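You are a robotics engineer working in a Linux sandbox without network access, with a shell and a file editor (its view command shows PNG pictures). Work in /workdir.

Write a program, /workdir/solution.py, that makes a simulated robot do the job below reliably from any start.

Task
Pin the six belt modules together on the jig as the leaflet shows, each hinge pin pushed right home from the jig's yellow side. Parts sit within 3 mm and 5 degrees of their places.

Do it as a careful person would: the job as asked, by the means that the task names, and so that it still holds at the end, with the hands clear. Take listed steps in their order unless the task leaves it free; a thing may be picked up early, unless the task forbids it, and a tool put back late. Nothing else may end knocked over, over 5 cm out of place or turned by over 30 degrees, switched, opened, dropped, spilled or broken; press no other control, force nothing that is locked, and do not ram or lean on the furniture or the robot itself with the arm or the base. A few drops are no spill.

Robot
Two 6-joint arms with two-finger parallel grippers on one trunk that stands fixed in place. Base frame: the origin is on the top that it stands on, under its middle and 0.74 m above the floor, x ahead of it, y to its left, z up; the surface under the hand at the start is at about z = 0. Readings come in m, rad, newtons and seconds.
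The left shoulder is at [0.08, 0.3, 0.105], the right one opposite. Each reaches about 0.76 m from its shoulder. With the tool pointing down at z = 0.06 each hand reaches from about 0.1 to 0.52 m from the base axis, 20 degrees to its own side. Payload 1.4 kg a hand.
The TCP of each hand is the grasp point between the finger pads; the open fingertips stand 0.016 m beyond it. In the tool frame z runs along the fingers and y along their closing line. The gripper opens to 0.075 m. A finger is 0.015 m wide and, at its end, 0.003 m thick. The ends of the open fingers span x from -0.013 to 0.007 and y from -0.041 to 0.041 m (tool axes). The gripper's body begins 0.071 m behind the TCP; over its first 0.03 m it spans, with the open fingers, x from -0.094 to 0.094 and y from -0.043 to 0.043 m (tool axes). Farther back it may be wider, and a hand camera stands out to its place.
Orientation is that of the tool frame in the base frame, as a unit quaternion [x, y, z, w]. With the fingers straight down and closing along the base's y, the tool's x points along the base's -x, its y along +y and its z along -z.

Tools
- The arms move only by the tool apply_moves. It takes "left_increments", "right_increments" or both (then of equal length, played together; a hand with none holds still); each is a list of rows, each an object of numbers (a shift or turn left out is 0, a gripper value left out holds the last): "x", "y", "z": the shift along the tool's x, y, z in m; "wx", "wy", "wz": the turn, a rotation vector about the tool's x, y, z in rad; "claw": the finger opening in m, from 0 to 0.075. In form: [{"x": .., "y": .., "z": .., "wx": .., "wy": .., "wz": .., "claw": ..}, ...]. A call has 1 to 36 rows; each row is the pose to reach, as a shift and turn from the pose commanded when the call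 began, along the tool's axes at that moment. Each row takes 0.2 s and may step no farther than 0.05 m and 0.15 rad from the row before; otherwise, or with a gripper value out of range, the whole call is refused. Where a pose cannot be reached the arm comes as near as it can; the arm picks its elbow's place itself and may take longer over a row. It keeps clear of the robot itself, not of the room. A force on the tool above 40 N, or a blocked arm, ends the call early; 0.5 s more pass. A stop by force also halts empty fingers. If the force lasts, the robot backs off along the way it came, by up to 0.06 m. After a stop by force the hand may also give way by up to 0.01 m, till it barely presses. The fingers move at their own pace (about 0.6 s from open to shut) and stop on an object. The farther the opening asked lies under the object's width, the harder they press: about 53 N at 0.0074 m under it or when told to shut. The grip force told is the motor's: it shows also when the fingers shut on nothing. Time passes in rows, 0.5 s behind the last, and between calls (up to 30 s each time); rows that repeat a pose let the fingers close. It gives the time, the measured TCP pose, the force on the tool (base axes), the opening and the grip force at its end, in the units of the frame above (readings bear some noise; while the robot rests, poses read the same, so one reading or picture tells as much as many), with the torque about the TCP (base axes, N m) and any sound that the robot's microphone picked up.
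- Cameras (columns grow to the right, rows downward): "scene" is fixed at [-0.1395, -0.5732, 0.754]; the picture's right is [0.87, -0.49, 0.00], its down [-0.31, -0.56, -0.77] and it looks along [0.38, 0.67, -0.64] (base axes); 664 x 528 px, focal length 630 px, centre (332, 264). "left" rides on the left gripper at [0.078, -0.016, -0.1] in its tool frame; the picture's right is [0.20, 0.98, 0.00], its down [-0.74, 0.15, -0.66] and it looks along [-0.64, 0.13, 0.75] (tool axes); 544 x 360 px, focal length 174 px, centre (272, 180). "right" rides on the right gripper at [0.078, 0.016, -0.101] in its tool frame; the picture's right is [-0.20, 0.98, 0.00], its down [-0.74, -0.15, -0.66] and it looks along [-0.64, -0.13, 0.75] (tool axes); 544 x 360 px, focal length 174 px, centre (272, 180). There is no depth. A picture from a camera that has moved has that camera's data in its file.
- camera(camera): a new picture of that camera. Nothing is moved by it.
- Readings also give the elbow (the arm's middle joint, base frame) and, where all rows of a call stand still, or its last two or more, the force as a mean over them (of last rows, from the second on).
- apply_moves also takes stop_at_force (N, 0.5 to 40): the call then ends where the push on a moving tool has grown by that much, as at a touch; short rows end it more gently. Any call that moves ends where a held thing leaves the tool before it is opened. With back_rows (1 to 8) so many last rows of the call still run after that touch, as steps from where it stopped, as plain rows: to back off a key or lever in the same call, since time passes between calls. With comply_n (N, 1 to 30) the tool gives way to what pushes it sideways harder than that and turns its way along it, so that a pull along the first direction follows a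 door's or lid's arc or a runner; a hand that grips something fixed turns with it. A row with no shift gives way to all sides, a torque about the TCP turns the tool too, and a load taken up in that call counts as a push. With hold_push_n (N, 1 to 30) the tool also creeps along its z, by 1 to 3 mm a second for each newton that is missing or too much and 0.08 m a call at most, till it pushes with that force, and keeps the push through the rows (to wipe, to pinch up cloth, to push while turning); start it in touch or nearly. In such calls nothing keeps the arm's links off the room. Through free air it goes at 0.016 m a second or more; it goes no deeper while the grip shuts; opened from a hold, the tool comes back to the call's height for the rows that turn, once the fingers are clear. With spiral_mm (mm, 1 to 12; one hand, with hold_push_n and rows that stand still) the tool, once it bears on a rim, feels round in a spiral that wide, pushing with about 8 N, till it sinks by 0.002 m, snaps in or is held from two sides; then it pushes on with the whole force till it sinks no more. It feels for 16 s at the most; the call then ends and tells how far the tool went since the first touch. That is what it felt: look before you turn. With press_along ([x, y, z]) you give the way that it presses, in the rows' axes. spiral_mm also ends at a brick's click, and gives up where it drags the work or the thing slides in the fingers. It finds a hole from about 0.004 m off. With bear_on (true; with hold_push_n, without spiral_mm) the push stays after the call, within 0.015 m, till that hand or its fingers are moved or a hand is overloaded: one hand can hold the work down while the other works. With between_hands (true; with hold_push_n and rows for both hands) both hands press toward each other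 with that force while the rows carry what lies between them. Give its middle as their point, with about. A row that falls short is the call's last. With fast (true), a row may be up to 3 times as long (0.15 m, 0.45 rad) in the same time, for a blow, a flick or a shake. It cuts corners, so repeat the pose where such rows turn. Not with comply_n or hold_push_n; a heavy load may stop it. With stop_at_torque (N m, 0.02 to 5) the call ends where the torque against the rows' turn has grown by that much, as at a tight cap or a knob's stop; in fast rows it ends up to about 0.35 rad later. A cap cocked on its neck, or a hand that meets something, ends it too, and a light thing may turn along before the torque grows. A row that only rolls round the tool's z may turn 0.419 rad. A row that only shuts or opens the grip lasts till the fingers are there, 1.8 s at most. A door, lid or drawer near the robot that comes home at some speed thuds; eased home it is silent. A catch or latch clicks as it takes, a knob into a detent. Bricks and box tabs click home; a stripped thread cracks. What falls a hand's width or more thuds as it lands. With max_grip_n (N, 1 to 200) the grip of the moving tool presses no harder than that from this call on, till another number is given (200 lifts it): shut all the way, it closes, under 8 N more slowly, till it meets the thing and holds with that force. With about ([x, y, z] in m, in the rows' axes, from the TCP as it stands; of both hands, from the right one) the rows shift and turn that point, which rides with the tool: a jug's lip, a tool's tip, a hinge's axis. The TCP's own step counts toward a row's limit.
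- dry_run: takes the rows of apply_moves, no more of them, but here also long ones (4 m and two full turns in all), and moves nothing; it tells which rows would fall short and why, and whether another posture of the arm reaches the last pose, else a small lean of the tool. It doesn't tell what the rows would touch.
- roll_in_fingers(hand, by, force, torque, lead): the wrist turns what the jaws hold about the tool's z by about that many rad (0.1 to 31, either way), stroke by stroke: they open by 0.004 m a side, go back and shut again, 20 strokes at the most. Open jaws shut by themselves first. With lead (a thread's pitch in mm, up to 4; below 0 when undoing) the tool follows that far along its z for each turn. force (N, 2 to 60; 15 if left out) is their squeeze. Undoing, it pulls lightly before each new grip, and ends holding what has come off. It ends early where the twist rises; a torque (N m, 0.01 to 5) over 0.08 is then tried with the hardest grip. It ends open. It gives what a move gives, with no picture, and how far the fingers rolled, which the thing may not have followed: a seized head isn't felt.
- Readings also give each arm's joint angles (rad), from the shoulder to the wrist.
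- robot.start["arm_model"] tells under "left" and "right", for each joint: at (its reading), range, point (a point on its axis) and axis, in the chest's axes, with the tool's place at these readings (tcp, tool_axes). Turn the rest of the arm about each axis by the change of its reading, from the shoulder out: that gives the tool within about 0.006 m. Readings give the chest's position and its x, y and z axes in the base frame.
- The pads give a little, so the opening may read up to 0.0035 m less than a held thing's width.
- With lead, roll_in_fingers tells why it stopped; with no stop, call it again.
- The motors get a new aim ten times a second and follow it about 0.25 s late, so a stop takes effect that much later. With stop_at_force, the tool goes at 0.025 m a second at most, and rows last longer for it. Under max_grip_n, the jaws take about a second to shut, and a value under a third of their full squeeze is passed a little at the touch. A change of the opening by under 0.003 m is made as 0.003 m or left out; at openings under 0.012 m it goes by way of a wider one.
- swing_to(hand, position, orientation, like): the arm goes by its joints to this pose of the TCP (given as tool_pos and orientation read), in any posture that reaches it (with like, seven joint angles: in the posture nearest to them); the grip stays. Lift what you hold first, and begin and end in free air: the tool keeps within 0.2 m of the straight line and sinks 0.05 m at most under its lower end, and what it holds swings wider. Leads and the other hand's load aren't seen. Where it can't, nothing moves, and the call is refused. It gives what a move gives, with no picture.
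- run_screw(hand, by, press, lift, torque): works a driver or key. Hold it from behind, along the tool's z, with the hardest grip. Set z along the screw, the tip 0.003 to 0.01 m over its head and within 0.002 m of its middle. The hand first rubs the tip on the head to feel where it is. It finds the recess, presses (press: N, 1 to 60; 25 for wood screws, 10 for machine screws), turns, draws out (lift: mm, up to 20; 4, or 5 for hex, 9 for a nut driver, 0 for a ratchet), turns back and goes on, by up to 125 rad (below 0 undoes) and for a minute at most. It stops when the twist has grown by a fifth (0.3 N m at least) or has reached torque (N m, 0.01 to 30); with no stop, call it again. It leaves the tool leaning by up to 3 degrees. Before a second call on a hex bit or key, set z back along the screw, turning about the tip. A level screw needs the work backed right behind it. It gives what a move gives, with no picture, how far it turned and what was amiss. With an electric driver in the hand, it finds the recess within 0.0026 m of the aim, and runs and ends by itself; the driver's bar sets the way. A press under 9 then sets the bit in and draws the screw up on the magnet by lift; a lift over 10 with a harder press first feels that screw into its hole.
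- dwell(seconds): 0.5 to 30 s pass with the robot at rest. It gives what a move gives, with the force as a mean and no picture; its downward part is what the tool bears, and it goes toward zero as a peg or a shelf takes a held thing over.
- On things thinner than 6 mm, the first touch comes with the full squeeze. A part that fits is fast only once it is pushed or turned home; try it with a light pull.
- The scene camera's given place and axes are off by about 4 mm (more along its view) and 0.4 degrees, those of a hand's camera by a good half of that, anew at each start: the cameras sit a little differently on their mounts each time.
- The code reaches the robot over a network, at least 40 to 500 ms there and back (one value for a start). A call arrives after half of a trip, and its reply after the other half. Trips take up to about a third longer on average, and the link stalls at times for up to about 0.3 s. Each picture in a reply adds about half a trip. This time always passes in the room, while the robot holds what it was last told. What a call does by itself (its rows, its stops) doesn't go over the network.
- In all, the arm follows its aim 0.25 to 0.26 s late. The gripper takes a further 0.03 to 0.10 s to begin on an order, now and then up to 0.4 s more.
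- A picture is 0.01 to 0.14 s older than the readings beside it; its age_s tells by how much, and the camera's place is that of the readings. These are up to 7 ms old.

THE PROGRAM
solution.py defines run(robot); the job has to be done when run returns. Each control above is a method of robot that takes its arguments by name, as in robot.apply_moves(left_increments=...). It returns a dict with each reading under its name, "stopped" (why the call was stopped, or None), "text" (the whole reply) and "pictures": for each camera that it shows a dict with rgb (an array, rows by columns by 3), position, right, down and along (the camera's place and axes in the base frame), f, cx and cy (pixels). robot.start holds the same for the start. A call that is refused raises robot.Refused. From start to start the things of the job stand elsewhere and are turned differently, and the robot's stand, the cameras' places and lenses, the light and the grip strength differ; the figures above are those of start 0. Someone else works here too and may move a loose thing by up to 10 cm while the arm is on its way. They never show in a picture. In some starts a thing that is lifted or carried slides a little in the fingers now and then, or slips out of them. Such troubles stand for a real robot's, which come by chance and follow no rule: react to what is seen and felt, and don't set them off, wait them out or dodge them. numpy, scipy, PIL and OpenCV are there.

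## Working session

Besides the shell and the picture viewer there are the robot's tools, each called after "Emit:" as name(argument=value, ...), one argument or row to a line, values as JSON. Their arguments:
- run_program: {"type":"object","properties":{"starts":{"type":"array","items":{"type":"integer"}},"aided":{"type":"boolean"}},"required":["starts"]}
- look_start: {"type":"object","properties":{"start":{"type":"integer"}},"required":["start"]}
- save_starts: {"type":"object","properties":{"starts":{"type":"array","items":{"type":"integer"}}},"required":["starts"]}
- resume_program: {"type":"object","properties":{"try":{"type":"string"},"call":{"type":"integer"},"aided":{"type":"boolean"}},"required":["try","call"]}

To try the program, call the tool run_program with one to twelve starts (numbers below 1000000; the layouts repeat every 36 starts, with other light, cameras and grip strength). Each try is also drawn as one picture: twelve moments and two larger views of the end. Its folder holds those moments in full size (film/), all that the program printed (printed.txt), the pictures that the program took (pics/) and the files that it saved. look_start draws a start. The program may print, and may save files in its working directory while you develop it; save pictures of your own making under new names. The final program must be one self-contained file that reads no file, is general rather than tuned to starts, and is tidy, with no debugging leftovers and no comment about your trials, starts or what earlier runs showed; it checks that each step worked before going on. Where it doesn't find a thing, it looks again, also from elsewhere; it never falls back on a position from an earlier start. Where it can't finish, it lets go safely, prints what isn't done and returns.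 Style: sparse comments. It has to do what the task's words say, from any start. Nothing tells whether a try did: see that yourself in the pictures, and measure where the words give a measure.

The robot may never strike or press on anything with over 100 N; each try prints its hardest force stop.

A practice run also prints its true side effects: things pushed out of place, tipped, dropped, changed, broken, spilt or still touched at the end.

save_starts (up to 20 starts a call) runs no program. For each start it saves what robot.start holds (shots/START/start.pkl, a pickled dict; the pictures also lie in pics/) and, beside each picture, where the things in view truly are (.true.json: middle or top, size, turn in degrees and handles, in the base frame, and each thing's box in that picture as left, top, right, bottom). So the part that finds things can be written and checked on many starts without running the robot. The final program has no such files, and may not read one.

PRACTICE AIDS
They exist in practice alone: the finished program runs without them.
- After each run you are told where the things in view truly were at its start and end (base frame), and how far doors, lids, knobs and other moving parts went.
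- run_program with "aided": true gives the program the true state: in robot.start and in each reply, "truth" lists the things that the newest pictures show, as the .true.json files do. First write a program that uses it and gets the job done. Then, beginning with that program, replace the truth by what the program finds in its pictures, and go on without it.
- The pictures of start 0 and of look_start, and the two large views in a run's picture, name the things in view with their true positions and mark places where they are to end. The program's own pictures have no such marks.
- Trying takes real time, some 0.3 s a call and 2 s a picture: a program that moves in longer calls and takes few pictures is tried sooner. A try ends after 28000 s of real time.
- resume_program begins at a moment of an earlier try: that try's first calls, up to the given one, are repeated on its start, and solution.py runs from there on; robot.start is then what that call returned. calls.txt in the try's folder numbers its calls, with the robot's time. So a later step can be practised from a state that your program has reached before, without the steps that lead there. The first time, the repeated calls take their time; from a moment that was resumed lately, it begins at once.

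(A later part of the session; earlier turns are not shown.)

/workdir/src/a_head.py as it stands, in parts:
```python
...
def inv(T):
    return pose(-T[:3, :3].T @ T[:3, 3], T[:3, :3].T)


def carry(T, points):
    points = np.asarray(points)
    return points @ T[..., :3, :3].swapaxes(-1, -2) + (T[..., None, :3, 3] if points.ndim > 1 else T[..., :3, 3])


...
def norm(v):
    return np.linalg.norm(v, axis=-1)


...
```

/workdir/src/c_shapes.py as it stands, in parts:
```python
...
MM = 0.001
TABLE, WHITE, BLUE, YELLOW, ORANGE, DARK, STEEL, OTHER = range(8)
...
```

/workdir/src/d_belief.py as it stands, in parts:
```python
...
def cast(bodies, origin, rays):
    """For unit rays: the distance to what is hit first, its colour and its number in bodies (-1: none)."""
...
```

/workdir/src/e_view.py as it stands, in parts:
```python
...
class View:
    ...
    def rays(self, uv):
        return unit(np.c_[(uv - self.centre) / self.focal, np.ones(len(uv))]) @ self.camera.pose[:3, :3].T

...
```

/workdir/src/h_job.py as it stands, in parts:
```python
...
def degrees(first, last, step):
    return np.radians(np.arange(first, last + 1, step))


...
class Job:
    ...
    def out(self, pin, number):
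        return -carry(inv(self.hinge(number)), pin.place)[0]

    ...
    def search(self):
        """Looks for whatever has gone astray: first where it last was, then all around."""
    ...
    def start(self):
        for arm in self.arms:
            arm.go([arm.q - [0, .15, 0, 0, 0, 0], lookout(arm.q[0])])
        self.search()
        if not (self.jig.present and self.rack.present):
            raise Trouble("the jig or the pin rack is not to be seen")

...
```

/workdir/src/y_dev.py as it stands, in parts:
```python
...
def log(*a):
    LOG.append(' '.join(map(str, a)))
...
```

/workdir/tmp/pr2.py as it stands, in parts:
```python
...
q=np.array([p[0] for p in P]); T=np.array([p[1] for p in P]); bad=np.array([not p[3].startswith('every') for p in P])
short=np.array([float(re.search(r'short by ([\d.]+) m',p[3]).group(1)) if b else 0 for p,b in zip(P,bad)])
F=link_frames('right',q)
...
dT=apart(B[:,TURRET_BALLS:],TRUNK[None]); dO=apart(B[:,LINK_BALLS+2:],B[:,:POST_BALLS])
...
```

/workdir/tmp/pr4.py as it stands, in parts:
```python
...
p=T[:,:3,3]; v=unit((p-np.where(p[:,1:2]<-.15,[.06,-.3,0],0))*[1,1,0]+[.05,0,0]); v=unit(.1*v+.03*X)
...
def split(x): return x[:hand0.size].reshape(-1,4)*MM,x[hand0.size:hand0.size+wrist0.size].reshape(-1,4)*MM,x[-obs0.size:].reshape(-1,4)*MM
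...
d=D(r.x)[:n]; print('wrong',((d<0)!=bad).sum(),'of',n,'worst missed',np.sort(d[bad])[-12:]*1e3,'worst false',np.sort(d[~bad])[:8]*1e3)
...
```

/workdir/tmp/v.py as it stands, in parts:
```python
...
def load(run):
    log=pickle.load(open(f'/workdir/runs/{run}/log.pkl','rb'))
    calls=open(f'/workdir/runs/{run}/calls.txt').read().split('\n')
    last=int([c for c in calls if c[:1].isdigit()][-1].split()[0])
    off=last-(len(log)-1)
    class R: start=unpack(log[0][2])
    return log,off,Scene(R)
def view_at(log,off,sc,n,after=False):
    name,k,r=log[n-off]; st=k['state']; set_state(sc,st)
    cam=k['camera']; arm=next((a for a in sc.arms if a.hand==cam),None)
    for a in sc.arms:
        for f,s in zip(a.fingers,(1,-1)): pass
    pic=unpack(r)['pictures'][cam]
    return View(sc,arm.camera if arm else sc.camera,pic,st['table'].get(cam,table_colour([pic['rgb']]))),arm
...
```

```bash
cd /workdir && cat src/y_dev.py src/z_run.py; ls tmp; cat tmp/lib.py tmp/w.py tmp/tr.py
```

```text
# ---- development only
import pickle, time as _time
np.set_printoptions(precision=1, suppress=True, linewidth=220)
USUAL = {h + k for h in SIDE for k in ('_tool_pos', '_width', '_orientation', '_joint angles', '_finger_force', '_elbow', '_torque', '_wrist_force', '_mean force', " joints allow a turn about the tool's z of")} | {'chest position', 'chest axes', 'truth', 'text', 'pictures', 'stopped', 'arm_model', 'taken', 'clock'}
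class Recorder:
    def __init__(s, robot):
        s.robot, s.log, s.Refused = robot, [], robot.Refused
        s.start = robot.start; s.truth = robot.start.get('truth'); s.keep('start', {}, robot.start)
    def keep(s, name, k, r):
        r = dict(r)
        if r.get('truth'): s.truth = r['truth']
        if 'pictures' in r: r['pictures'] = {c: {**p, 'rgb': cv2.imencode('.png', p['rgb'])[1]} for c, p in r['pictures'].items()}
        s.log.append((name, k, r))
        if r.get('stopped') or set(r) - USUAL: log('   !!', len(s.log) - 1 + s.offset, name, r.get('stopped'), {k: r[k] for k in set(r) - USUAL})
    def __getattr__(s, name):
        def call(**k):
            r = getattr(s.robot, name)(**k); s.keep(name, k, r); return r
        return call
    def dump(s): pickle.dump(s.log, open('log.pkl', 'wb')); open('log.txt', 'w').write('\n'.join(LOG) + '\n')

def state_of(sc):
    ids = {id(x): i for i, x in enumerate(sc.unknowns + sc.arms)}
    return dict(cov=sc.cov.astype(np.float64), u=[(u.value, getattr(u, 'present', None), ids.get(id(getattr(u, 'parent', None)))) for u in sc.unknowns],
                arms=[(a.read, a.width, a.command, a.latest) for a in sc.arms], table={k: table_colour(v) for k, v in sc.samples.items()})
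def set_state(sc, st):
    L = sc.unknowns + sc.arms; sc.cov = st['cov'].copy()
    for u, (v, p, par) in zip(sc.unknowns, st['u']):
        u.value = v
        if p is not None: u.present = p; u.parent = None if par is None else L[par]
    for a, s in zip(sc.arms, st['arms']): a.read, a.width, a.command, a.latest = s
    sc.samples = {k: [np.tile(v, (100, 100, 1))] * 4 for k, v in st['table'].items()}
_view = Scene.view
def _v(sc, arm=None):
    st = state_of(sc); v = _view(sc, arm)
    if hasattr(sc.robot, 'log') and isinstance(sc.robot, Recorder):
        sc.robot.log[-1][1]['state'] = st; v.n = len(sc.robot.log) - 1 + sc.robot.offset
    return v
Scene.view = _v
Recorder.offset = 0
_fit = Scene.fit
def _f(sc, view, body, *a, **k):
    ok = _fit(sc, view, body, *a, **k); f = Fit.last
    log(f'      [{getattr(view, "n", "")}] {body.kind} {"ok" if ok else "FAIL"} e{f.edge_score:.2f} c{f.colour_score:.2f} n{f.length:.0f}', f.step[view.camera.parent.play.slot] * 1e3 if view.camera.parent and body.parent is None else '')
    return ok
Scene.fit = _f
_run = Fit.run
def _r(f, *a, **k):
    Fit.last = f; return _run(f, *a, **k)
Fit.run = _r
LOG = []
def log(*a):
    LOG.append(' '.join(map(str, a)))
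def checkpoint(job, name):
    r = job.scene.robot; n = len(r.log) - 1 + r.offset
    pickle.dump((n, state_of(job.scene)), open(f'ck_{n}.pkl', 'wb')); log('CHECKPOINT', name, n)
def resumed(robot, run, name):
    log = pickle.load(open(f'/workdir/runs/{run}/log.pkl', 'rb'))
    start = dict(log[0][2]); start['pictures'] = {c: {**p, 'rgb': cv2.imdecode(p['rgb'], 1)} for c, p in start['pictures'].items()}
    n, st = pickle.load(open(f'/workdir/runs/{run}/ck_{name}.pkl', 'rb'))[:2]
    class R:
        def __getattr__(s, k): return getattr(robot, k)
    r = R(); r.start = start
    rec = Recorder(r); rec.offset = n
    job = Job(rec); set_state(job.scene, st)
    return rec, job

RESUME = None
def run(robot):
    if RESUME: robot, job = resumed(robot, *RESUME)
    else: robot = Recorder(robot); job = Job(robot)
    try:
        if RESUME: job.start = lambda: None
        job.work()
        print('left:', len(job.todo()), 'troubles', sum(l.startswith('TROUBLE') for l in LOG))
    finally: robot.dump()
a.png
an1.py
b.png
c1.py
c2.py
c3.py
c4.py
c5.py
c6.py
c7.py
c8.py
d1.py
d2.py
e1.py
f1.py
f17.py
fe.py
fm.py
fp.pkl
g1.py
j1.py
j2.py
jp.pkl
jv.pkl
kin.py
lay.py
lf.py
lib.py
lug.py
models.py
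o1
o2
pr.py
pr2.py
pr3.py
pr4.py
rd.py
s1.py
sheet.py
sheet0.png
sheet1.png
sheet2.png
sheet3.png
sheet4.png
sheet5.png
sl.py
t1.py
t2.py
t3.py
top.py
tr.py
v.py
w.py
z_pin.py
z_run_main.py
zoom.py
import glob,pickle,time,sys,json
exec(compile(''.join(open(f).read() for f in sorted(glob.glob('/workdir/src/[a-x]_*.py'))),'/workdir/solution.py','exec'))
np.set_printoptions(precision=1,suppress=True,linewidth=220)
def unpack(r):
    if 'pictures' in r: r={**r,'pictures':{c:{**p,'rgb':cv2.imdecode(p['rgb'],1)} for c,p in r['pictures'].items()}}
    return r
class End(Exception): pass
class Replay:
    Refused=KeyError
    def __init__(s,run):
        s.log=pickle.load(open(f'/workdir/runs/{run}/log.pkl','rb')); s.start=unpack(s.log[0][2]); s.k=0
    def __getattr__(s,name):
        def call(**k):
            s.k+=1
            if s.k>=len(s.log) or s.log[s.k][0]!=name: raise End(f'{s.k} {name}')
            return unpack(s.log[s.k][2])
        return call
def overlay(view,bodies,sc=2,gam=.7):
    im=cv2.resize(((view.rgb[:,:,::-1]/255.)**gam*255).astype(np.uint8),None,fx=sc,fy=sc,interpolation=cv2.INTER_CUBIC)
    for b in bodies:
        if b.kind=='leaflet':
            u=(view.project(carry(b.pose,[(0,y,0) for y in np.linspace(-.21,.21,80)]+[(.41*z,y,z) for y in(-.21,.21) for z in np.linspace(0,.26,30)]))+.5)*sc
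        else:
            f=Fit(view,[b]); u=(f.lay(b,f.edges()[0][1])[1]+.5)*sc
        for p in u:
            if abs(p).max()<9000: cv2.circle(im,tuple(p.astype(int)),int(sc>=4),(255,0,255),-1)
    return im
def tile(ims,cols,size,out='/workdir/tmp/a.png'):
    R=[]
    for im in ims:
        k=min(size[0]/im.shape[1],size[1]/im.shape[0]); im=cv2.resize(im,None,fx=k,fy=k,interpolation=cv2.INTER_AREA if k<1 else cv2.INTER_LINEAR)[:size[1],:size[0]]
        R.append(cv2.copyMakeBorder(im,0,size[1]-im.shape[0],0,size[0]-im.shape[1],0))
    while len(R)%cols: R.append(R[0]*0)
    cv2.imwrite(out,np.vstack([np.hstack(R[k:k+cols]) for k in range(0,len(R),cols)]))
def truths(n):
    T={}
    for c in ['scene','left','right']:
        for x in json.load(open(f'/workdir/shots/{n%36}/pics/000_{c}.true.json'))['things']: T[(x['name'],tuple(x['centre']))]=x
    return list(T.values())
def yaw(T): return np.degrees(np.arctan2(T[1,0],T[0,0]))
"""w.py run:n[:kind] ... raw | overlay after fit, cropped round the load or the nearest loose thing"""
exec(open('/workdir/tmp/v.py').read().split("if __name__")[0])
ims=[];cache={}
for a in sys.argv[1:]:
    run,n,*o=a.split(':'); n=int(n)
    if run not in cache: cache[run]=load(glob.glob(f'/workdir/runs/*{run}')[-1].split('/')[-1] if not run[0]=='0' else run)
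    L,off,sc=cache[run]; v,arm=view_at(L,off,sc,n)
    for b in (sc.jig,sc.rack):
        if sc.shown(v,b)>.3: sc.fit(v,b)
    tip=carry(arm.pose,[0,0,.03])
    b=arm.load or min([p for p in sc.modules+sc.pins if p.present],key=lambda p:norm(p.place-tip))
    f=Fit(v,[b]); f.run(); print(a,'e%.2f c%.2f'%(f.edge_score,f.colour_score),'table',table_colour([v.rgb]))
    c=v.project(b.place[None])[0].astype(int); r=int(o[0]) if o else 60; s=400//(2*r)+1
    c=np.clip(c,r,v.size-r)
    crop=lambda im:im[(c[1]-r)*s:(c[1]+r)*s,(c[0]-r)*s:(c[0]+r)*s]
    raw=crop(overlay(v,[],s,1)); cv2.putText(raw,a[-12:],(5,20),0,.7,(0,255,255),2)
    ims+=[raw,crop(overlay(v,[b],s))]
tile(ims,4,(380,380))
"""tr.py run n... : truth of the held thing against belief (both in the jig's axes)"""
exec(open('/workdir/tmp/v.py').read().split("if __name__")[0])
def jig_true(run):
    n=int(run.split('start')[1]); pins=[x for x in truths(n) if x['name']=='hinge pin']
    return np.array([pins[0]['centre'][0]-.012, round((min(p['centre'][1] for p in pins)+.375)*20+(-.8 if n%36==17 else 0))/20,0])
if __name__=='__main__':
  L,off,sc=load(sys.argv[1]); J=jig_true(sys.argv[1])
  for n in map(int,sys.argv[2:]):
    v,arm=view_at(L,off,sc,n); T=L[n-off][2]['truth']
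    if n==int(sys.argv[2]): print(T[0])
    sc.fit(v,sc.jig); b=arm.load
    if b is None: continue
    B=inv(sc.jig.pose)@b.pose
    t=min([t for t in T if ('pin' in t['name'])==(b.kind==ORANGE) and 'leaf' not in t['name']],key=lambda t:norm(np.array(t['centre'])-J-B[:3,3]))
    print(n,'belief',B[:3,3]*1e3,'axis',B[:3,0]*1e3,'true',(t['centre']-J)*1e3,{k:t[k] for k in t if k not in('name','centre','box')})
```

```bash
cd /workdir && cat tmp/v.py tmp/sl.py tmp/pr2.py tmp/pr4.py tmp/fe.py tmp/fm.py; ls runs runs/018_start145
```

```text
"""v.py run n1 n2 ... : pictures of these calls with the belief BEFORE (state) drawn in; -c crop"""
exec(open('/workdir/tmp/lib.py').read())
exec(open('/workdir/src/y_dev.py').read().split('_view = Scene.view')[0])
def load(run):
    log=pickle.load(open(f'/workdir/runs/{run}/log.pkl','rb'))
    calls=open(f'/workdir/runs/{run}/calls.txt').read().split('\n')
    last=int([c for c in calls if c[:1].isdigit()][-1].split()[0])
    off=last-(len(log)-1)
    class R: start=unpack(log[0][2])
    return log,off,Scene(R)
def view_at(log,off,sc,n,after=False):
    name,k,r=log[n-off]; st=k['state']; set_state(sc,st)
    cam=k['camera']; arm=next((a for a in sc.arms if a.hand==cam),None)
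    for a in sc.arms:
        for f,s in zip(a.fingers,(1,-1)): pass
    pic=unpack(r)['pictures'][cam]
    return View(sc,arm.camera if arm else sc.camera,pic,st['table'].get(cam,table_colour([pic['rgb']]))),arm
if __name__=='__main__':
    a=[x for x in sys.argv[1:] if x[0]!='-']; fl=[x for x in sys.argv[1:] if x[0]=='-']
    log,off,sc=load(a[0]); ims=[]
    for n in map(int,a[1:]):
        v,arm=view_at(log,off,sc,n)
        if '-f' in fl:
            if arm and arm.load: sc.fit(v,arm.load)
            for b in (sc.jig,sc.rack):
                if sc.shown(v,b)>.3: sc.fit(v,b)
        s=5 if '-c' in fl else 2
        im=overlay(v,[] if '-n' in fl else [b for b in sc.bodies if b.kind not in('leaflet','palm') and sc.shown(v,b)>.05],s)
        if '-c' in fl:
            c=(v.project(carry(arm.pose,[[0,0,.01]]))[0]).astype(int)
            im=im[max(c[1]-75,0)*s:(c[1]+45)*s,(c[0]-80)*s:(c[0]+80)*s]
        cv2.putText(im,str(n),(5,20),0,.7,(0,255,255),2); ims.append(im)
    tile(ims,min(2,len(ims)) if len(ims)<5 else 3,(800,600) if len(ims)<5 else (600,450))
exec(open('/workdir/tmp/tr.py').read().split("if __name__=='__main__':\n  L")[0])
for run in sys.argv[1:]:
    L,off,sc=load(run); J=jig_true(run); first=None; print(run); line=''
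    for i,(name,k,r) in enumerate(L):
        if name!='camera' or k['camera']=='scene' or 'state' not in k: continue
        set_state(sc,k['state']); arm=next(a for a in sc.arms if a.hand==k['camera']); b=arm.load
        if b is None:
            if line: print(line[:230])
            first=None; line=''; continue
        if first is None: first=b.value.copy(); line=f'{i+off} k{b.kind}:'; cnt=0
        cnt+=1
        if cnt>5: continue
        v,arm=view_at(L,off,sc,i+off); b=arm.load
        if not sc.fit(v,sc.jig) : continue
        B=inv(sc.jig.pose)@arm.pose@first
        c=carry(B,[0,0,.014*(b.kind==BLUE)])
        T=[t for t in r['truth'] if ('pin' in t['name'])==(b.kind==ORANGE) and 'leaf' not in t['name']]
        if not T: continue
        t=min(T,key=lambda t:norm(np.array(t['centre'])-J-c))
        line+=' (%.0f %.0f %.0f t%d h%d)'%(*((t['centre']-J-c)*1e3),t['tilt'],np.diff(t['foot_top_z'])[0]*1e3+.5)
exec(open('/workdir/tmp/lib.py').read())
import re
from scipy.optimize import minimize
P=pickle.load(open('/workdir/runs/019_start13/probe.pkl','rb'))
P=[p for p in P if p[3].startswith('every') or re.match(r"right hand would fall short: row 5 \(row 5: the arm would meet the robot's body",p[3])]
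q=np.array([p[0] for p in P]); T=np.array([p[1] for p in P]); bad=np.array([not p[3].startswith('every') for p in P])
short=np.array([float(re.search(r'short by ([\d.]+) m',p[3]).group(1)) if b else 0 for p,b in zip(P,bad)])
F=link_frames('right',q)
class R: start=pickle.load(open('/workdir/shots/13/start.pkl','rb'))
sc=Scene(R); A=sc.arms[1]; B=A.balls(q)
dT=apart(B[:,TURRET_BALLS:],TRUNK[None]); dO=apart(B[:,LINK_BALLS+2:],B[:,:POST_BALLS])
if __name__=='__main__':
  print(len(P),bad.sum())
  for name,d,o in (('trunk',dT,dO),('own',dO,dT)):
    m0=o>.07; print(name,[(int(lo*1e3),int((m&bad).sum()),int(m.sum())) for lo in np.arange(-.015,.07,.005) for m in [m0&(d>=lo)&(d<lo+.005)]])
  im=np.full((1100,1500,3),255,np.uint8)
  for k,(nm,pts) in enumerate((('tcp',T[:,:3,3]),('palm',carry(T,np.array([0,0,-.09]))),('wrist',F[:,4,:3,3]))):
    for p,b in zip(pts,bad): cv2.circle(im,(int(k*500+130+p[0]*1200),int(420-p[1]*1200)),3,(0,0,255) if b else (0,160,0),-1)
    cv2.circle(im,(k*500+130,420),6,(0,0,0),-1); cv2.circle(im,(k*500+130+72,420+360),6,(0,0,0),-1); cv2.putText(im,nm,(k*500+10,30),0,1,(0,0,0))
  cv2.imwrite('tmp/a.png',im)
exec(open('/workdir/tmp/pr2.py').read().split("if __name__")[0])
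from scipy.optimize import least_squares
# where was the arm stopped?  contact pose = target backed off by 'short' along the approach
p=T[:,:3,3]; v=unit((p-np.where(p[:,1:2]<-.15,[.06,-.3,0],0))*[1,1,0]+[.05,0,0]); v=unit(.1*v+.03*X)
Tc=T.copy(); Tc[:,:3,3]+=v*short[:,None]; qc=joints_for('right',Tc); use=bad&(short<.03)&np.isfinite(qc).all(1)
Fc=link_frames('right',qc[use]); FF=np.concatenate([F,Fc]); n=len(F)
hand0=np.array([(-70,30,-76,25),(-70,-30,-76,25),(-10,30,-76,25),(-10,-30,-76,25),(87,16,-111,23),(-20,50,-60,15),(-20,-50,-60,15),(0,40,0,5),(0,-40,0,5),(-44,0,-130,35),(-40,45,-90,20),(-40,-45,-90,20),(30,10,-120,15)],float)
wrist0=np.array([(0,0,0,36),(-40,0,60,35)],float)
obs0=np.array([(0,0,20,39),(0,0,62,39),(20,0,105,40),(0,0,60,34),(0,0,120,34),(0,0,180,34),(0,0,15,58),(-4,0,75,40),(-20,0,130,28),(-36,0,180,28),(-52,0,230,28),(-67,0,280,28),(-83,0,330,28)],float)
x0=np.r_[hand0.ravel(),wrist0.ravel(),obs0.ravel()]
def split(x): return x[:hand0.size].reshape(-1,4)*MM,x[hand0.size:hand0.size+wrist0.size].reshape(-1,4)*MM,x[-obs0.size:].reshape(-1,4)*MM
def D(x,soft=.002):
    h,w,o=split(x)
    a=np.concatenate([carry(FF[:,5],h[:,:3]),carry(FF[:,3],w[:,:3])],1); ra=np.r_[h[:,3],w[:,3]]
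    b=np.concatenate([carry(FF[:,0],o[:3,:3]),carry(FF[:,1],o[3:6,:3]),np.broadcast_to(o[6:,:3],(len(FF),len(o)-6,3))],1)
    d=np.sqrt(dot(a,a)[...,None]+dot(b,b)[:,None]-2*a@b.swapaxes(1,2))-ra[:,None]-o[:,3]
    D.d=d; m=d.min((1,2)); return m-soft*np.log(np.exp(-(d-m[:,None,None])/soft).sum((1,2)))
def res(x):
    d=D(x)/MM
    return np.r_[np.logaddexp(0,np.where(bad,d[:n],-d[:n])/2+.5)*1.,d[n:]*.25,(x-x0)/np.r_[np.full(hand0.size,25),np.full(len(x)-hand0.size,10)]]
r=least_squares(res,x0,loss='soft_l1',max_nfev=40)
d=D(r.x)[:n]; print('wrong',((d<0)!=bad).sum(),'of',n,'worst missed',np.sort(d[bad])[-12:]*1e3,'worst false',np.sort(d[~bad])[:8]*1e3)
h,w,o=split(r.x); k=D.d[:n][bad].reshape(bad.sum(),-1).argmin(1)
for i,b in enumerate(np.r_[h,w]): print('hand',b*1e3,(k//len(o)==i).sum())
for i,b in enumerate(o): print('obs',b*1e3,(k%len(o)==i).sum())
exec(open('/workdir/tmp/lib.py').read())
class R: start=pickle.load(open('/workdir/shots/13/start.pkl','rb'))
def ideal(jx,jy):
    job=Job(R); sc=job.scene
    sc.jig.put(level(jx,jy,0),np.zeros(6))
    sc.rack.put(level(jx+.012+.0034,jy-.289,0),np.zeros(6))
    for p,c in zip(sc.pins,CRADLES): p.put(pose(c),np.zeros(6),sc.rack)
    for k,m in enumerate(sc.modules): m.put(seat(k),np.zeros(6),sc.jig)
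    return job,sc
JIGS=[(.255,-.05),(.255,.05),(.255,-.15),(.255,-.2),(.255,.25),(.205,-.2),(.205,-.25),(.205,.2),(.155,-.2),(.155,.25)]
if __name__=='__main__':
  tl,rl=np.arange(-50,51,10),np.arange(-80,81,10)
  grips=np.array([holding([-30*MM,0,-4.5*MM],y,np.radians(t)) for y in (0,np.pi) for t in tl])
  tools=(np.array([pose(R=rot(np.radians(r)*X)) for r in rl])[None]@grips[:,None]).reshape(-1,4,4)
  for jx,jy in JIGS:
    job,sc=ideal(jx,jy); print('JIG',jx,jy)
    for arm in sc.arms:
        take=np.array([job.cost(arm,np.array([[p.pose@T,hover(p.pose@T)] for T in tools]),[(0,.024),(1,.024)],[p]).reshape(len(grips),-1).min(1) for p in sc.pins])
        print('  ',arm.hand,'take',[' '.join(''.join('.' if not np.isfinite(c) else str(min(9,int(c*2))) for c in half) for half in row.reshape(2,-1)) for row in take[[0,2,4]]])
        for h in range(5):
            s=''
            for let in (20,36):
                paths=np.stack([job.hinge(h,o*MM)@tools for o in (let,61)],1)
                c=job.cost(arm,paths,[(0,.018),(1,.012)]).reshape(len(grips),-1)+.3*np.radians(rl)**2
                b=np.unravel_index(c.argmin(),c.shape)
                s+=' | '+' '.join(''.join('.' if not np.isfinite(x) else str(min(9,int(x*2))) for x in half) for half in c.min(1).reshape(2,-1))+f' roll {rl[b[1]]:3d}'
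            print('     h',h,s)
exec(open('/workdir/tmp/fe.py').read().split("if __name__")[0])
def log(*a): pass
for n in map(int,sys.argv[1:]):
    T=truths(n); pins=[x for x in T if x['name']=='hinge pin']
    jx=pins[0]['centre'][0]-.012; jy=round((min(p['centre'][1] for p in pins)+.375)*20+(-.8 if n==17 else 0))/20
    job,sc=ideal(jx,jy)
    for x in T:
        if x['name']=='leaflet':
            a=np.radians(x['yaw']+90); sc.leaflet.put(level(*x['centre'][:2],0,a)@pose([-.096,0,0]),np.zeros(6))
    for m in sc.modules: m.present=False; m.parent=None
    for x in T:
        if 'module' in x['name']:
            m=next(m for m in sc.modules if not m.present and m.kind==(BLUE if 'flight' in x['name'] else WHITE))
            m.put(level(*x['centre'][:2],.008,np.radians(x['yaw']+90)),np.zeros(6))
    out=[];t=time.time()
    for k in range(6):
        for rep in range(3):
            goals=[job.jig.pose@seat(k)@turned(y*Z) for y in (0,np.pi)]
            loose=[m for m in sc.modules if m.kind==BELT[k] and m.present and m.parent is None]
            if not loose: out.append('none'); break
            plans=[job.plan_module(m,goals,False) for m in loose]
            if all(p[0]>3 for p in plans): plans+=[job.plan_module(m,goals,True) for m in loose]
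            c,m,arm,g,goal=min(plans,key=lambda p:p[0])
            relay=goal[2,3]<.02
            out.append(f"{k}{arm.hand[0]}{c:.1f}"+(f"R({m.place[0]:.2f},{m.place[1]:.2f})>({goal[0,3]:.2f},{goal[1,3]:.2f})" if relay or c>3 else ''))
            if np.isinf(c): m.put(seat(k),np.zeros(6),sc.jig); break
            if relay: m.put(goal,np.zeros(6))
            else: m.put(seat(k),np.zeros(6),sc.jig); break
    print(n,(round(jx,3),jy),' '.join(out),'t%.0f'%(time.time()-t),flush=True)
runs:
003_start1
004_start13
005_start13
005_start7
006_start13
007_start13
008_start108
008_start109
008_start111
008_start114
008_start117
008_start119
008_start122
008_start127
008_start133
008_start136
008_start137
008_start141
009_start13
010_start13
011_start13
012_start13
013_start13
014_start13
015_start13
016_start13
017_start13
018_start145
018_start146
018_start149
018_start150
018_start151
018_start153
019_start13

runs/018_start145:
calls.txt
ck_113.pkl
ck_140.pkl
ck_148.pkl
ck_156.pkl
ck_164.pkl
ck_173.pkl
ck_175.pkl
ck_180.pkl
ck_23.pkl
ck_40.pkl
ck_46.pkl
ck_73.pkl
ck_82.pkl
ck_95.pkl
film
film.png
log.pkl
log.txt
pics
printed.txt
solution.py
```

```bash
cd /workdir && grep -n "FAIL" runs/018_*/log.txt | awk '{print $1,$2,$3,$4,$5,$6,$7}' | sed 's/runs.018_start//; s/.log.txt//' | awk '{k=$3; c[k]++; if (c[k]<=22) print}' | column -c 200; grep -h "load\|seated" runs/018_*/log.txt | tr '\n' ';' | sed 's/  */ /g' | cut -c1-3500
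```

```text
 load True 0.71; load True 0.34; load True 0.36; seated True [ 0.1 -0.3 0.9 -13.7 3.7 -3.1]; load True 1.39; load True 0.23; load True 0.12; load True 0.1; load True 0.05; load True 0.04; load True 0.04; seated True [ 0. -0.8 -0.9 -10.5 11. -17.7]; load False 0.0; load True 0.68; load True 0.34; load True 0.2; load True 0.13; seated True [ 0.1 0.2 0.6 -14.5 -1.5 6.2]; load True 0.71; load True 0.1; load True 0.47; seated True [ 0.1 -0.4 0.8 -21.4 12.3 3.8]; load True 0.81; load True 0.17; load True 0.1; load True 0.03; load True 0.16; load True 0.09; load True 0.14; load True 0.13; seated True [ 0.1 -1.7 -1.7 -9. 1.4 -6.2]; load False 0.0; load False 0.0; load True 0.38; load False 0.0; load False 0.0; load True 0.32; load True 0.3; load True 0.26; seated True [ 0.5 -0.4 -0.6 -16.3 -4. 2.2]; load True 0.93; load True 0.2; load True 0.17; load True 0.17; load True 0.13; seated True [ 0.1 -0.5 -0.7 -13.8 5.3 -7.6]; load True 0.79; load True 0.24; load True 0.17; load True 0.17; load True 0.14; seated True [ 0.1 0.2 0.4 -4.7 6.4 -5.6]; load True 0.14; load True 0.43; load True 0.47; seated True [ -0. -0.1 -0. -10.3 1.3 7.3]; load True 0.7; load True 0.06; load True 0.06; load True 0.12; load True 0.07; load True 0.09; load True 0.11; seated True [ 0.4 -0.3 -0.2 -8.5 9.2 -2.2]; load True 0.34; load True 0.14; load True 0.11; seated True [ 0.3 -0.5 0.4 -8.6 6.9 -0.6]; load True 0.34; load True 0.16; load True 0.07; load True 0.11; load True 0.06; load True 0.71; load True 0.5; load True 1.31; load True 0.48; load True 0.09; load True 0.14; load True 0.16; load True 0.35; load True 0.12; load True 0.35; load True 0.05; load True 0.05; load True 0.07; load True 0.02; load True 0.04; load True 0.16; load True 0.07; load True 0.04; load True 0.07; load True 0.09; load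 True 0.17; load True 0.66; load True 0.09; load True 0.02; load True 0.05; load True 0.04; load True 0.14; load True 0.12; load True 0.08; load True 0.09; load True 0.1; load True 0.05; load True 0.05; load True 0.1; load True 0.12; load True 0.04; load True 0.06; load True 0.04; load True 0.08; load True 0.05; load True 0.08; load True 0.13; load True 1.3; load True 0.76; load True 0.53; load True 0.29; load True 0.18; load True 0.44; load True 0.11; load True 0.28; load True 0.11; load True 0.12; load True 0.09; load True 0.07; load True 0.07; load True 0.12; load True 0.43; load True 0.12; load True 0.12; load True 0.28; load True 0.09; load True 0.57; load True 0.39; load True 0.18; load True 0.23; load True 0.19; load True 0.3; load True 0.1; load True 0.08; load True 0.19; load True 0.08; load True 0.18; load True 0.57; load True 0.1; load True 0.1; load True 0.14; load True 0.5; load True 0.12; load True 0.06; load True 0.55; load True 0.06; load True 0.1; load True 0.06; load True 0.11; load True 0.44; load True 0.33; load True 0.09; load True 0.18; load True 0.11; load True 0.09; load True 0.36; load True 0.39; load True 0.35; load True 0.39; load True 0.52; load True 0.58; load True 0.5; load True 0.51; load True 0.59; load True 0.6; load True 0.61; load True 0.55; load True 0.56; load True 0.44; load True 0.16; load True 0.44; load True 0.35; load True 0.6; load True 0.1; load True 0.4; load True 0.12; load True 0.23; load True 0.33; load True 0.78; load True 0.81; load True 0.37; load True 0.57; load True 0.59; load True 0.71; load True 0.61; load True 0.96; load True 0.46; load True 0.57; load False 0.0; load False 0.0; load False 0.0; load False 0.0; load False 0.0; lbash: column: command not found
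```

```bash
cd /workdir && cat > tmp/col.py <<'E'
"""per fitted module: distribution of 'light' and a+b inside its outline, and on the jig"""
exec(open('/workdir/tmp/v.py').read().split("if __name__")[0])
for run in sorted(glob.glob('/workdir/runs/018_*')):
    run=run.split('/')[-1]; L,off,sc=load(run); out=[]
    for i,(name,k,r) in enumerate(L):
        if name!='camera' or k['camera']=='scene' or 'state' not in k or i%3: continue
        v,arm=view_at(L,off,sc,i); tb=k['state']['table'].get(k['camera'])
        if tb is None: continue
        logs=np.log((cv2.GaussianBlur(v.rgb.astype(np.float32),(0,0),.6)+8)/np.float32(tb+8)); li=logs.mean(-1); ab=logs[...,0]+logs[...,2]-2*logs[...,1]
        vv,uu=np.mgrid[0:360:4,0:544:4].reshape(2,-1); B=sc.bodies
        _,c,o=cast(B,v.camera.place,v.rays(np.c_[uu,vv]))
        for nm,m in (('W',c==WHITE),('jig',(c==DARK)&(o==B.index(sc.jig)) if sc.jig in B else c==99),('fing',np.isin(o,[B.index(f) for f in arm.fingers])),('tab',c==TABLE)):
            m=cv2.erode(m.reshape(90,136).astype(np.uint8),np.ones((3,3))).ravel()>0
            if m.sum()>20: out.append((nm,np.percentile(li[vv[m],uu[m]],[20,50,80]),np.median(ab[vv[m],uu[m]])))
    for nm in ('W','jig','fing','tab'):
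        a=np.array([o[1] for o in out if o[0]==nm]); ab=np.array([o[2] for o in out if o[0]==nm])
        print(run,nm,len(a),'median light pct(5,25,50,95)',np.round(np.percentile(a[:,1],[5,25,50,95]),2).tolist(),'p20 min',a[:,0].min().round(2),'a+b',np.round(np.percentile(ab,[5,50,95]),2).tolist())
E
OMP_NUM_THREADS=1 python tmp/col.py
```

```text
018_start145 W 20 median light pct(5,25,50,95) [-0.17, 0.01, 0.13, 0.45] p20 min -0.72 a+b [0.27, 0.29, 0.29]
018_start145 jig 10 median light pct(5,25,50,95) [-1.17, -1.12, -0.81, -0.43] p20 min -1.43 a+b [0.24, 0.31, 0.34]
018_start145 fing 23 median light pct(5,25,50,95) [-1.25, -1.15, -1.06, -0.97] p20 min -1.5 a+b [0.16, 0.21, 0.24]
018_start145 tab 23 median light pct(5,25,50,95) [-0.06, -0.01, 0.04, 0.17] p20 min -0.84 a+b [0.02, 0.04, 0.17]
018_start146 W 65 median light pct(5,25,50,95) [0.09, 0.14, 0.21, 0.62] p20 min -0.58 a+b [0.26, 0.27, 0.28]
018_start146 jig 15 median light pct(5,25,50,95) [-0.85, -0.61, -0.47, -0.26] p20 min -1.46 a+b [0.31, 0.33, 0.34]
018_start146 fing 73 median light pct(5,25,50,95) [-1.11, -1.06, -0.99, -0.87] p20 min -1.45 a+b [0.2, 0.23, 0.26]
018_start146 tab 73 median light pct(5,25,50,95) [-0.09, -0.04, -0.01, 0.12] p20 min -0.94 a+b [0.01, 0.01, 0.04]
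018_start149 W 17 median light pct(5,25,50,95) [-0.3, -0.22, -0.1, 0.53] p20 min -0.99 a+b [0.25, 0.27, 0.29]
018_start149 jig 14 median light pct(5,25,50,95) [-1.02, -0.65, -0.59, -0.48] p20 min -1.78 a+b [0.31, 0.33, 0.33]
018_start149 fing 24 median light pct(5,25,50,95) [-1.23, -1.19, -1.16, -0.91] p20 min -1.5 a+b [0.15, 0.19, 0.23]
018_start149 tab 24 median light pct(5,25,50,95) [-0.19, -0.07, -0.04, 0.13] p20 min -0.81 a+b [0.01, 0.02, 0.16]
018_start150 W 46 median light pct(5,25,50,95) [-0.16, 0.06, 0.34, 0.54] p20 min -0.98 a+b [0.27, 0.28, 0.3]
018_start150 jig 35 median light pct(5,25,50,95) [-1.24, -1.03, -0.69, -0.27] p20 min -1.46 a+b [0.29, 0.33, 0.34]
018_start150 fing 54 median light pct(5,25,50,95) [-1.21, -1.14, -1.07, -0.84] p20 min -1.55 a+b [0.17, 0.21, 0.27]
018_start150 tab 54 median light pct(5,25,50,95) [-0.32, -0.11, -0.03, 0.08] p20 min -1.15 a+b [0.0, 0.03, 0.08]
018_start151 W 44 median light pct(5,25,50,95) [-0.12, 0.2, 0.34, 0.5] p20 min -0.67 a+b [0.26, 0.28, 0.29]
018_start151 jig 34 median light pct(5,25,50,95) [-0.85, -0.77, -0.64, -0.4] p20 min -1.32 a+b [0.31, 0.33, 0.33]
018_start151 fing 69 median light pct(5,25,50,95) [-1.1, -0.99, -0.85, -0.63] p20 min -1.35 a+b [0.19, 0.24, 0.25]
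018_start151 tab 69 median light pct(5,25,50,95) [-0.14, -0.08, -0.02, 0.12] p20 min -0.87 a+b [0.0, 0.02, 0.25]
018_start153 W 35 median light pct(5,25,50,95) [-0.05, 0.23, 0.34, 0.52] p20 min -0.76 a+b [0.25, 0.28, 0.29]
018_start153 jig 24 median light pct(5,25,50,95) [-1.15, -0.98, -0.63, -0.25] p20 min -1.74 a+b [0.29, 0.33, 0.33]
018_start153 fing 41 median light pct(5,25,50,95) [-1.2, -1.14, -1.04, -0.86] p20 min -1.43 a+b [0.18, 0.22, 0.25]
018_start153 tab 41 median light pct(5,25,50,95) [-0.19, -0.13, -0.08, 0.0] p20 min -1.18 a+b [0.0, 0.03, 0.25]
```

```bash
cd /workdir && OMP_NUM_THREADS=2 python tmp/pr4.py; cat runs/019_start13/solution.py | tail -32; python - <<'E'
import pickle,collections,re
P=pickle.load(open('/workdir/runs/019_start13/probe.pkl','rb'))
c=collections.Counter(re.sub(r'[\d.]+','#',p[3])[:330] for p in P)
for k,v in c.most_common(6): print(v,k)
E
```

```text
wrong 84 of 1411 worst missed [15.1 16.2 17.8 18.1 18.5 20.2 20.7 21.6 22.1 26.9 29.1 31.5] worst false [-17.  -13.4  -8.2  -6.7  -6.5  -6.4  -6.1  -5.5]
hand [-80.1  51.1 -55.1  14.7] 19
hand [-75.7 -37.6 -42.4  18.6] 14
hand [  0.5  21.6 -67.9  22.4] 5
hand [ 13.4 -37.4 -54.7  11.9] 29
hand [  86.7   21.2 -110.3   20. ] 54
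hand [ -6.   39.9 -41.4  24.8] 86
hand [ 20.3 -76.8 -47.8  -1. ] 38
hand [-5.4 31.1 16.9 10.1] 40
hand [ -0.5 -40.   12.8   2.9] 18
hand [ -49.     4.2 -127.7   36.4] 1
hand [-35.   38.7 -89.4  11.3] 1
hand [-40.9 -62.4 -76.9  12.2] 20
hand [  26.6   14.1 -123.6    6.7] 0
hand [ 50.1  53.5 -18.8  21.6] 2
hand [-66.8   3.3  55.9  41.6] 9
obs [ 2.2 -0.2 20.2 41.2] 1
obs [-1.2 -1.2 62.1 37.3] 0
obs [34.4  1.1 85.9 41.3] 194
obs [-3.7  2.4 42.7 45.9] 62
obs [  3.5  10.6 104.1  27.5] 7
obs [  0.  -0. 180.  34.] 0
obs [-4.   5.7 16.1 62.6] 25
obs [ 0.7 -5.5 65.5 41.2] 25
obs [ -6.5  -0.9 131.1  16.5] 6
obs [-31.6   8.6 180.7  24.7] 7
obs [-62.9   1.9 221.5  26.7] 4
obs [-67.4  -6.9 284.6  22. ] 4
obs [-87.   -6.9 330.1  22.4] 1
    rec = Recorder(r); rec.offset = n
    job = Job(rec); set_state(job.scene, st)
    return rec, job

def run(robot):
    job = Job(robot); sc = job.scene
    for arm in sc.arms:
        arm.go([arm.q - [0, .15, 0, 0, 0, 0], lookout(arm.q[0])])
    L, R = sc.arms
    L.go(L.route(PARKED, OPEN), .25); R.go(R.route(lookout(.3, .45), OPEN), .25)
    rng = np.random.default_rng(1); out = []
    def row(T):
        D = inv(R.command) @ T
        return dict(zip(("x", "y", "z", "wx", "wy", "wz"), map(float, np.r_[D[:3, 3], rotvec(D[:3, :3])])))
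    q0 = joints_for('right', R.command)
    while len(out) < 1500:
        p = rng.uniform([.02, -.45, .02], [.27, .3, .2])
        T = pose(p, rot(np.r_[rng.normal(size=2) * .35, 0]) @ rot(rng.uniform(-np.pi, np.pi) * Z) @ DOWN)
        q = joints_for('right', T)
        if slack(q) < .02: continue
        balls = R.balls(q[None]); moving, own = balls[:, TURRET_BALLS:], balls[:, :POST_BALLS]
        d = min(apart(moving, np.vstack([TRUNK, L.balls(PARKED)])[None])[0], apart(balls[:, LINK_BALLS + 2:], own)[0])
        if not -.015 < d < .07: continue
        far = T.copy(); v = unit((p - (np.array([.06, -.3, 0]) if p[1] < -.15 else 0)) * [1, 1, 0] + [.05, 0, 0]); far[:3, 3] += .1 * v + .03 * X
        qf = joints_for('right', far)
        if slack(qf) < .02: continue
        rows = [row(tool_pose('right', q0 + (qf - q0) * s)) for s in (.25, .5, .75, 1)] + [row(T)]
        try: r = robot.dry_run(right_increments=rows)
        except robot.Refused as e: r = {'text': 'REFUSED ' + str(e)}
        out.append((q, T, d, r['text']))
    pickle.dump(out, open('probe.pkl', 'wb'))
    for o in out[:4]: print(o[2], o[3][:300])
1075 every row is in reach
155 right hand would fall short: row # (row #: the arm would meet the robot's body; short by # m and # rad; no clear posture reaches the last pose from here)
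45 right hand would fall short: row # (row #: the arm would meet the robot's body; short by # m and # rad; no clear posture reaches the last pose from here; it does with the tool turned by [-#, #, #] rad about the base axes)
39 right hand would fall short: row # (row #: the arm would meet the robot's body; short by # m and # rad; no clear posture reaches the last pose from here; it does with the tool turned by [-#, #, -#] rad about the base axes)
25 right hand would fall short: row # (row #: the arm would meet the robot's body; short by # m and # rad; no clear posture reaches the last pose from here; it does with the tool turned by [-#, -#, -#] rad about the base axes)
25 right hand would fall short: row # (row #: the arm would meet the robot's body; short by # m and # rad; no clear posture reaches the last pose from here; it does with the tool turned by [#, #, #] rad about the base axes)
```

```bash
cd /workdir && cat > tmp/pr5.py <<'E'
exec(open('/workdir/tmp/pr2.py').read().split("if __name__")[0])
from scipy.optimize import least_squares
print('short',np.percentile(short[bad],[5,25,50,75,95]), sorted(set(short[bad].round(3)))[:30])
def boxd(p,b):
    c=(b[0::2]+b[1::2])/2; h=(b[1::2]-b[0::2])/2; d=abs(p-c)-h
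    return norm(np.maximum(d,0))+np.minimum(d.max(-1),0)
fing0=np.array([[-62,8,38,65,-70,16],[-62,8,-65,-38,-70,16],[-94,12,-45,45,-92,-57],[-80,-10,-35,35,-160,-90],[65,105,-5,37,-130,-90]],float)
wrist0=np.array([(0,0,0,36),(-40,0,60,35)],float)
obs0=np.array([(0,0,20,39),(0,0,62,39),(20,20,105,30),(20,-20,105,30),(34,0,86,35),(0,0,40,34),(0,0,120,34),(0,0,180,34),(0,0,15,58),(-4,0,75,40),(-20,0,130,28),(-36,0,180,28),(-52,0,230,28),(-67,0,280,28),(-83,0,330,28)],float)
x0=np.r_[fing0.ravel(),wrist0.ravel(),obs0.ravel()]; n=len(F)
def split(x): return x[:fing0.size].reshape(-1,6)*MM,x[fing0.size:fing0.size+wrist0.size].reshape(-1,4)*MM,x[-obs0.size:].reshape(-1,4)*MM
Ti=np.linalg.inv(F[:,5])
def D(x,soft=.0015):
    h,w,o=split(x)
    b=np.concatenate([carry(F[:,0],o[:5,:3]),carry(F[:,1],o[5:8,:3]),np.broadcast_to(o[8:,:3],(n,len(o)-8,3))],1)
    loc=carry(Ti,b); a=carry(F[:,3],w[:,:3])
    d=np.concatenate([np.stack([boxd(loc,k) for k in h],1),norm(a[:,:,None]-b[:,None])-w[:,3,None]],1)-o[:,3]
    D.d=d; m=d.min((1,2)); return m-soft*np.log(np.exp(-(d-m[:,None,None])/soft).sum((1,2)))
def res(x):
    d=D(x)/MM
    return np.r_[np.logaddexp(0,np.where(bad,d,-d)/2+.5),(x-x0)/np.r_[np.full(fing0.size,30),np.full(len(x)-fing0.size,12)]]
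r=least_squares(res,x0,loss='soft_l1',max_nfev=40)
d=D(r.x); print('wrong',((d<0)!=bad).sum(),'of',n,'worst missed',np.sort(d[bad])[-12:]*1e3,'worst false',np.sort(d[~bad])[:8]*1e3)
h,w,o=split(r.x); k=D.d[bad].reshape(bad.sum(),-1).argmin(1)
for i,b in enumerate([*h,*w]): print('hand',b*1e3,(k//len(o)==i).sum())
for i,b in enumerate(o): print('obs',b*1e3,(k%len(o)==i).sum())
for i in np.flatnonzero(bad)[np.argsort(-d[bad])[:14]]: print(round(d[i]*1e3),short[i],T[i,:3,3]*1e3,np.degrees(q[i]),divmod(D.d[i].argmin(),len(o)))
E
OMP_NUM_THREADS=2 python tmp/pr5.py
```

```text
short [0.  0.  0.  0.  0.1] [np.float64(0.004), np.float64(0.005), np.float64(0.006), np.float64(0.007), np.float64(0.008), np.float64(0.009), np.float64(0.01), np.float64(0.011), np.float64(0.012), np.float64(0.013), np.float64(0.014), np.float64(0.015), np.float64(0.016), np.float64(0.017), np.float64(0.018), np.float64(0.019), np.float64(0.02), np.float64(0.021), np.float64(0.022), np.float64(0.023), np.float64(0.024), np.float64(0.025), np.float64(0.026), np.float64(0.027), np.float64(0.028), np.float64(0.029), np.float64(0.03), np.float64(0.031), np.float64(0.032), np.float64(0.033)]
wrong 90 of 1411 worst missed [ 9.1  9.4  9.8 10.  11.5 13.3 16.5 18.  19.4 21.5 24.1 30.7] worst false [-11.4  -9.9  -8.8  -8.6  -7.8  -7.3  -6.8  -6.7]
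hand [-64.1  20.5  58.8  49.6 -64.8  -7.1] 134
hand [-63.1  14.3 -64.1 -27.3 -65.4 -20.9] 115
hand [-86.7   9.  -50.8  38.7 -86.  -56.5] 18
hand [ -82.5  -15.7  -31.1   36.7 -159.4  -90. ] 1
hand [  79.8  100.7    3.5   29.6 -106.2  -95. ] 55
hand [ 22.9  34.  -13.9  33.3] 2
hand [-53.8   5.2  51.9  46. ] 11
obs [ 1.9 -0.5 20.5 41. ] 1
obs [ 0. -0. 62. 39.] 2
obs [18.6 14.1 96.6 36.9] 67
obs [ 36.2 -33.4 108.6  17.2] 32
obs [66.7  3.4 62.7 21.6] 100
obs [-3.5 -2.7 37.7 47.7] 57
obs [ 5.5  8.3 98.9 26.4] 7
obs [  0.  -0. 180.  34.] 0
obs [32.1 57.2 13.1 32.4] 5
obs [-8.2 -1.9 58.5 51.5] 34
obs [ -2.1  -8.  125.6  16.1] 6
obs [-24.8   5.7 176.5  26. ] 14
obs [-57.3 -13.7 219.3  26.4] 7
obs [-70.7 -16.6 285.5  24.5] 3
obs [-84.6   1.1 329.   25.8] 1
31 0.123 [  73.3 -124.    75.1] [ 71.3 -27.9 137.5  54.6  79.   16.5] (np.int64(4), np.int64(5))
24 0.098 [  83.9 -137.2   36.9] [ 96.2 -20.4 141.6  53.4  93.7 -44.1] (np.int64(0), np.int64(4))
22 0.113 [  48.2 -142.2   81.3] [ 88.9   9.  114.4  84.7  95.8  46.4] (np.int64(6), np.int64(11))
19 0.117 [ 115.9 -155.2   50.1] [125.    4.3 146.1  60.2 134.5 -23.3] (np.int64(4), np.int64(5))
18 0.102 [133.  226.3  55.3] [ 89.7  28.1 102.3   3.3  99.9 -71.6] (np.int64(5), np.int64(11))
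17 0.03 [  78.1 -137.1   26.7] [ 45.3  -7.7 144.9  53.   64.1  47.3] (np.int64(1), np.int64(4))
13 0.118 [  31.4 -135.9   34.6] [ 68.8   7.  131.3  70.8  74.4  76.5] (np.int64(1), np.int64(4))
12 0.009 [  38.6 -423.3   36.3] [-95.9 -12.3 137.7  65.2 104.1  48.3] (np.int64(1), np.int64(4))
10 0.123 [ 32.9 -97.5  26.1] [ 81.5 -29.7 152.5  42.7  85.3 102.2] (np.int64(0), np.int64(9))
10 0.01 [  54.5 -393.3   28. ] [-91.8  22.  127.9  74.9  89.   -7.3] (np.int64(4), np.int64(6))
9 0.016 [ 145.3 -425.5   55.7] [ -13.6  -14.4  142.8   74.6  112.2 -106.4] (np.int64(0), np.int64(3))
9 0.064 [ 70.7 141.   22. ] [83.2 33.2 85.4 51.2 90.4 74.2] (np.int64(1), np.int64(8))
8 0.011 [ 42.   24.2 112.3] [ 74.1   2.  113.   58.6  66.5  99.4] (np.int64(1), np.int64(10))
8 0.04 [ 124.4 -434.4   40.1] [-119.     0.8  147.1   58.2   50.7   28.1] (np.int64(1), np.int64(4))
```

```bash
cd /workdir && cat > tmp/pr6.py <<'E'
exec(open('/workdir/tmp/pr2.py').read().split("if __name__")[0])
rad=np.array([float(re.search(r'and ([\d.]+) rad',p[3]).group(1)) if b else 0 for p,b in zip(P,bad)])
print(np.histogram(short[bad],np.arange(0,.135,.005))[0]); print(np.round(np.percentile(rad[bad],[5,25,50,75,95]),3).tolist())
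for i in np.flatnonzero(bad)[:14]: print(short[i],rad[i],round(min(dT[i],dO[i]),3),P[i][3][95:])
A=pickle.load(open('/workdir/runs/019_start13/probe.pkl','rb'))
for p in [p for p in A if not p[3].startswith('every') and 'short: row 5 (' not in p[3]][:5]: print(p[3])
E
python tmp/pr6.py; python - <<'E'
import pickle
s=pickle.load(open('/workdir/shots/13/start.pkl','rb')); print(s.keys()); print(s['arm_model']['right'])
E
```

```text
[13 45 41 43 34 26 30 17 11 13 13  9  4  3  2  3  3  1  3  3  3  2  5  5  3  1]
[0.0, 0.0, 0.0, 0.0, 0.0]
0.054 0.0 -0.007 m and 0.0 rad; no clear posture reaches the last pose from here)
0.031 0.0 0.011 m and 0.0 rad; no clear posture reaches the last pose from here)
0.018 0.0 -0.014 m and 0.0 rad; no clear posture reaches the last pose from here; it does with the tool turned by [-0.192, -0.157, -0.087] rad about the base axes)
0.028 0.0 -0.0 m and 0.0 rad; no clear posture reaches the last pose from here; it does with the tool turned by [0.471, 0.227, -0.035] rad about the base axes)
0.005 0.0 -0.001 m and 0.0 rad; no clear posture reaches the last pose from here; it does with the tool turned by [-0.087, 0.244, -0.017] rad about the base axes)
0.007 0.0 0.026 m and 0.0 rad; no clear posture reaches the last pose from here; it does with the tool turned by [-0.07, 0.244, -0.07] rad about the base axes)
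0.03 0.0 -0.005  and 0.0 rad; no clear posture reaches the last pose from here; it does with the tool turned by [-0.122, 0.227, 0.0] rad about the base axes)
0.053 0.0 -0.004 m and 0.0 rad; no clear posture reaches the last pose from here)
0.103 0.0 0.009 m and 0.0 rad; no clear posture reaches the last pose from here)
0.024 0.0 -0.008 m and 0.0 rad; no clear posture reaches the last pose from here; it does with the tool turned by [-0.192, 0.489, -0.017] rad about the base axes)
0.029 0.0 0.06 m and 0.0 rad; no clear posture reaches the last pose from here)
0.017 0.0 -0.004 m and 0.0 rad; no clear posture reaches the last pose from here; it does with the tool turned by [0.0, 0.244, 0.105] rad about the base axes)
0.079 0.0 -0.001 m and 0.0 rad; no clear posture reaches the last pose from here)
0.028 0.0 -0.006 m and 0.0 rad; no clear posture reaches the last pose from here)
right hand would fall short: row 4, 5 (row 4: the arm would meet the robot's body; short by 0.033 m and 0.436 rad; no clear posture reaches the last pose from here; it does with the tool turned by [0.209, 0.052, 0.157] rad about the base axes)
right hand would fall short: row 4, 5 (row 4: the arm would meet the robot's body; short by 0.014 m and 0.052 rad; no clear posture reaches the last pose from here; it does with the tool turned by [0.192, -0.14, 0.122] rad about the base axes)
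right hand would fall short: row 4, 5 (row 4: the arm would meet the other arm; short by 0.038 m and 0.07 rad; no clear posture reaches the last pose from here)
right hand would fall short: row 4, 5 (row 4: the arm would meet the other arm; short by 0.035 m and 0.157 rad; another posture of the arm reaches the last pose)
right hand would fall short: row 4, 5 (row 4: joint 6 at its end (1 is at the shoulder); short by 0.044 m and 2.182 rad; no clear posture reaches the last pose from here; it does with the tool turned by [0.244, 0.035, 0.07] rad about the base axes)
dict_keys(['stopped', 'text', 'clock', 'left_tool_pos', 'left_orientation', 'left_wrist_force', 'left_torque', 'left_width', 'left_finger_force', 'left_joint angles', 'left_elbow', 'right_tool_pos', 'right_orientation', 'right_wrist_force', 'right_torque', 'right_width', 'right_finger_force', 'right_joint angles', 'right_elbow', 'chest position', 'chest axes', 'pictures', 'arm_model'])
{'at': [0.00681, 0.46565, 0.0, 1.28142, 1.42995, 1.56521, 0.00611], 'range': [[-2.58309, 3.01942], [-1.53589, 2.05949], [0.0, 0.0], [0.03491, 3.05433], [-1.53589, 1.53589], [0.03491, 3.10669], [-2.05949, 2.05949]], 'point': [[0.06, -0.3, -0.0409], [0.08, -0.2998, 0.0], [0.08, -0.2998, 0.0], [0.1985, -0.299, 0.2359], [0.4503, -0.2973, 0.252], [0.4871, -0.2971, 0.1766], [0.4464, -0.2972, 0.1428]], 'axis': [[0.0, 0.0, 1.0], [-0.0068, 1.0, 0.0], [0.0, 0.0, 0.0], [-0.0068, 1.0, 0.0], [-0.0068, 1.0, 0.0], [-0.9994, -0.0068, 0.0355], [-0.0355, 0.0054, -0.9994]], 'slides': [False, False, False, False, False, False, False], 'tcp': [0.3978, -0.2965, 0.0134], 'tool_axes': [[-0.9994, -0.0007, 0.0355], [-0.0005, 1.0, 0.0054], [-0.0355, 0.0054, -0.9994]]}
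```

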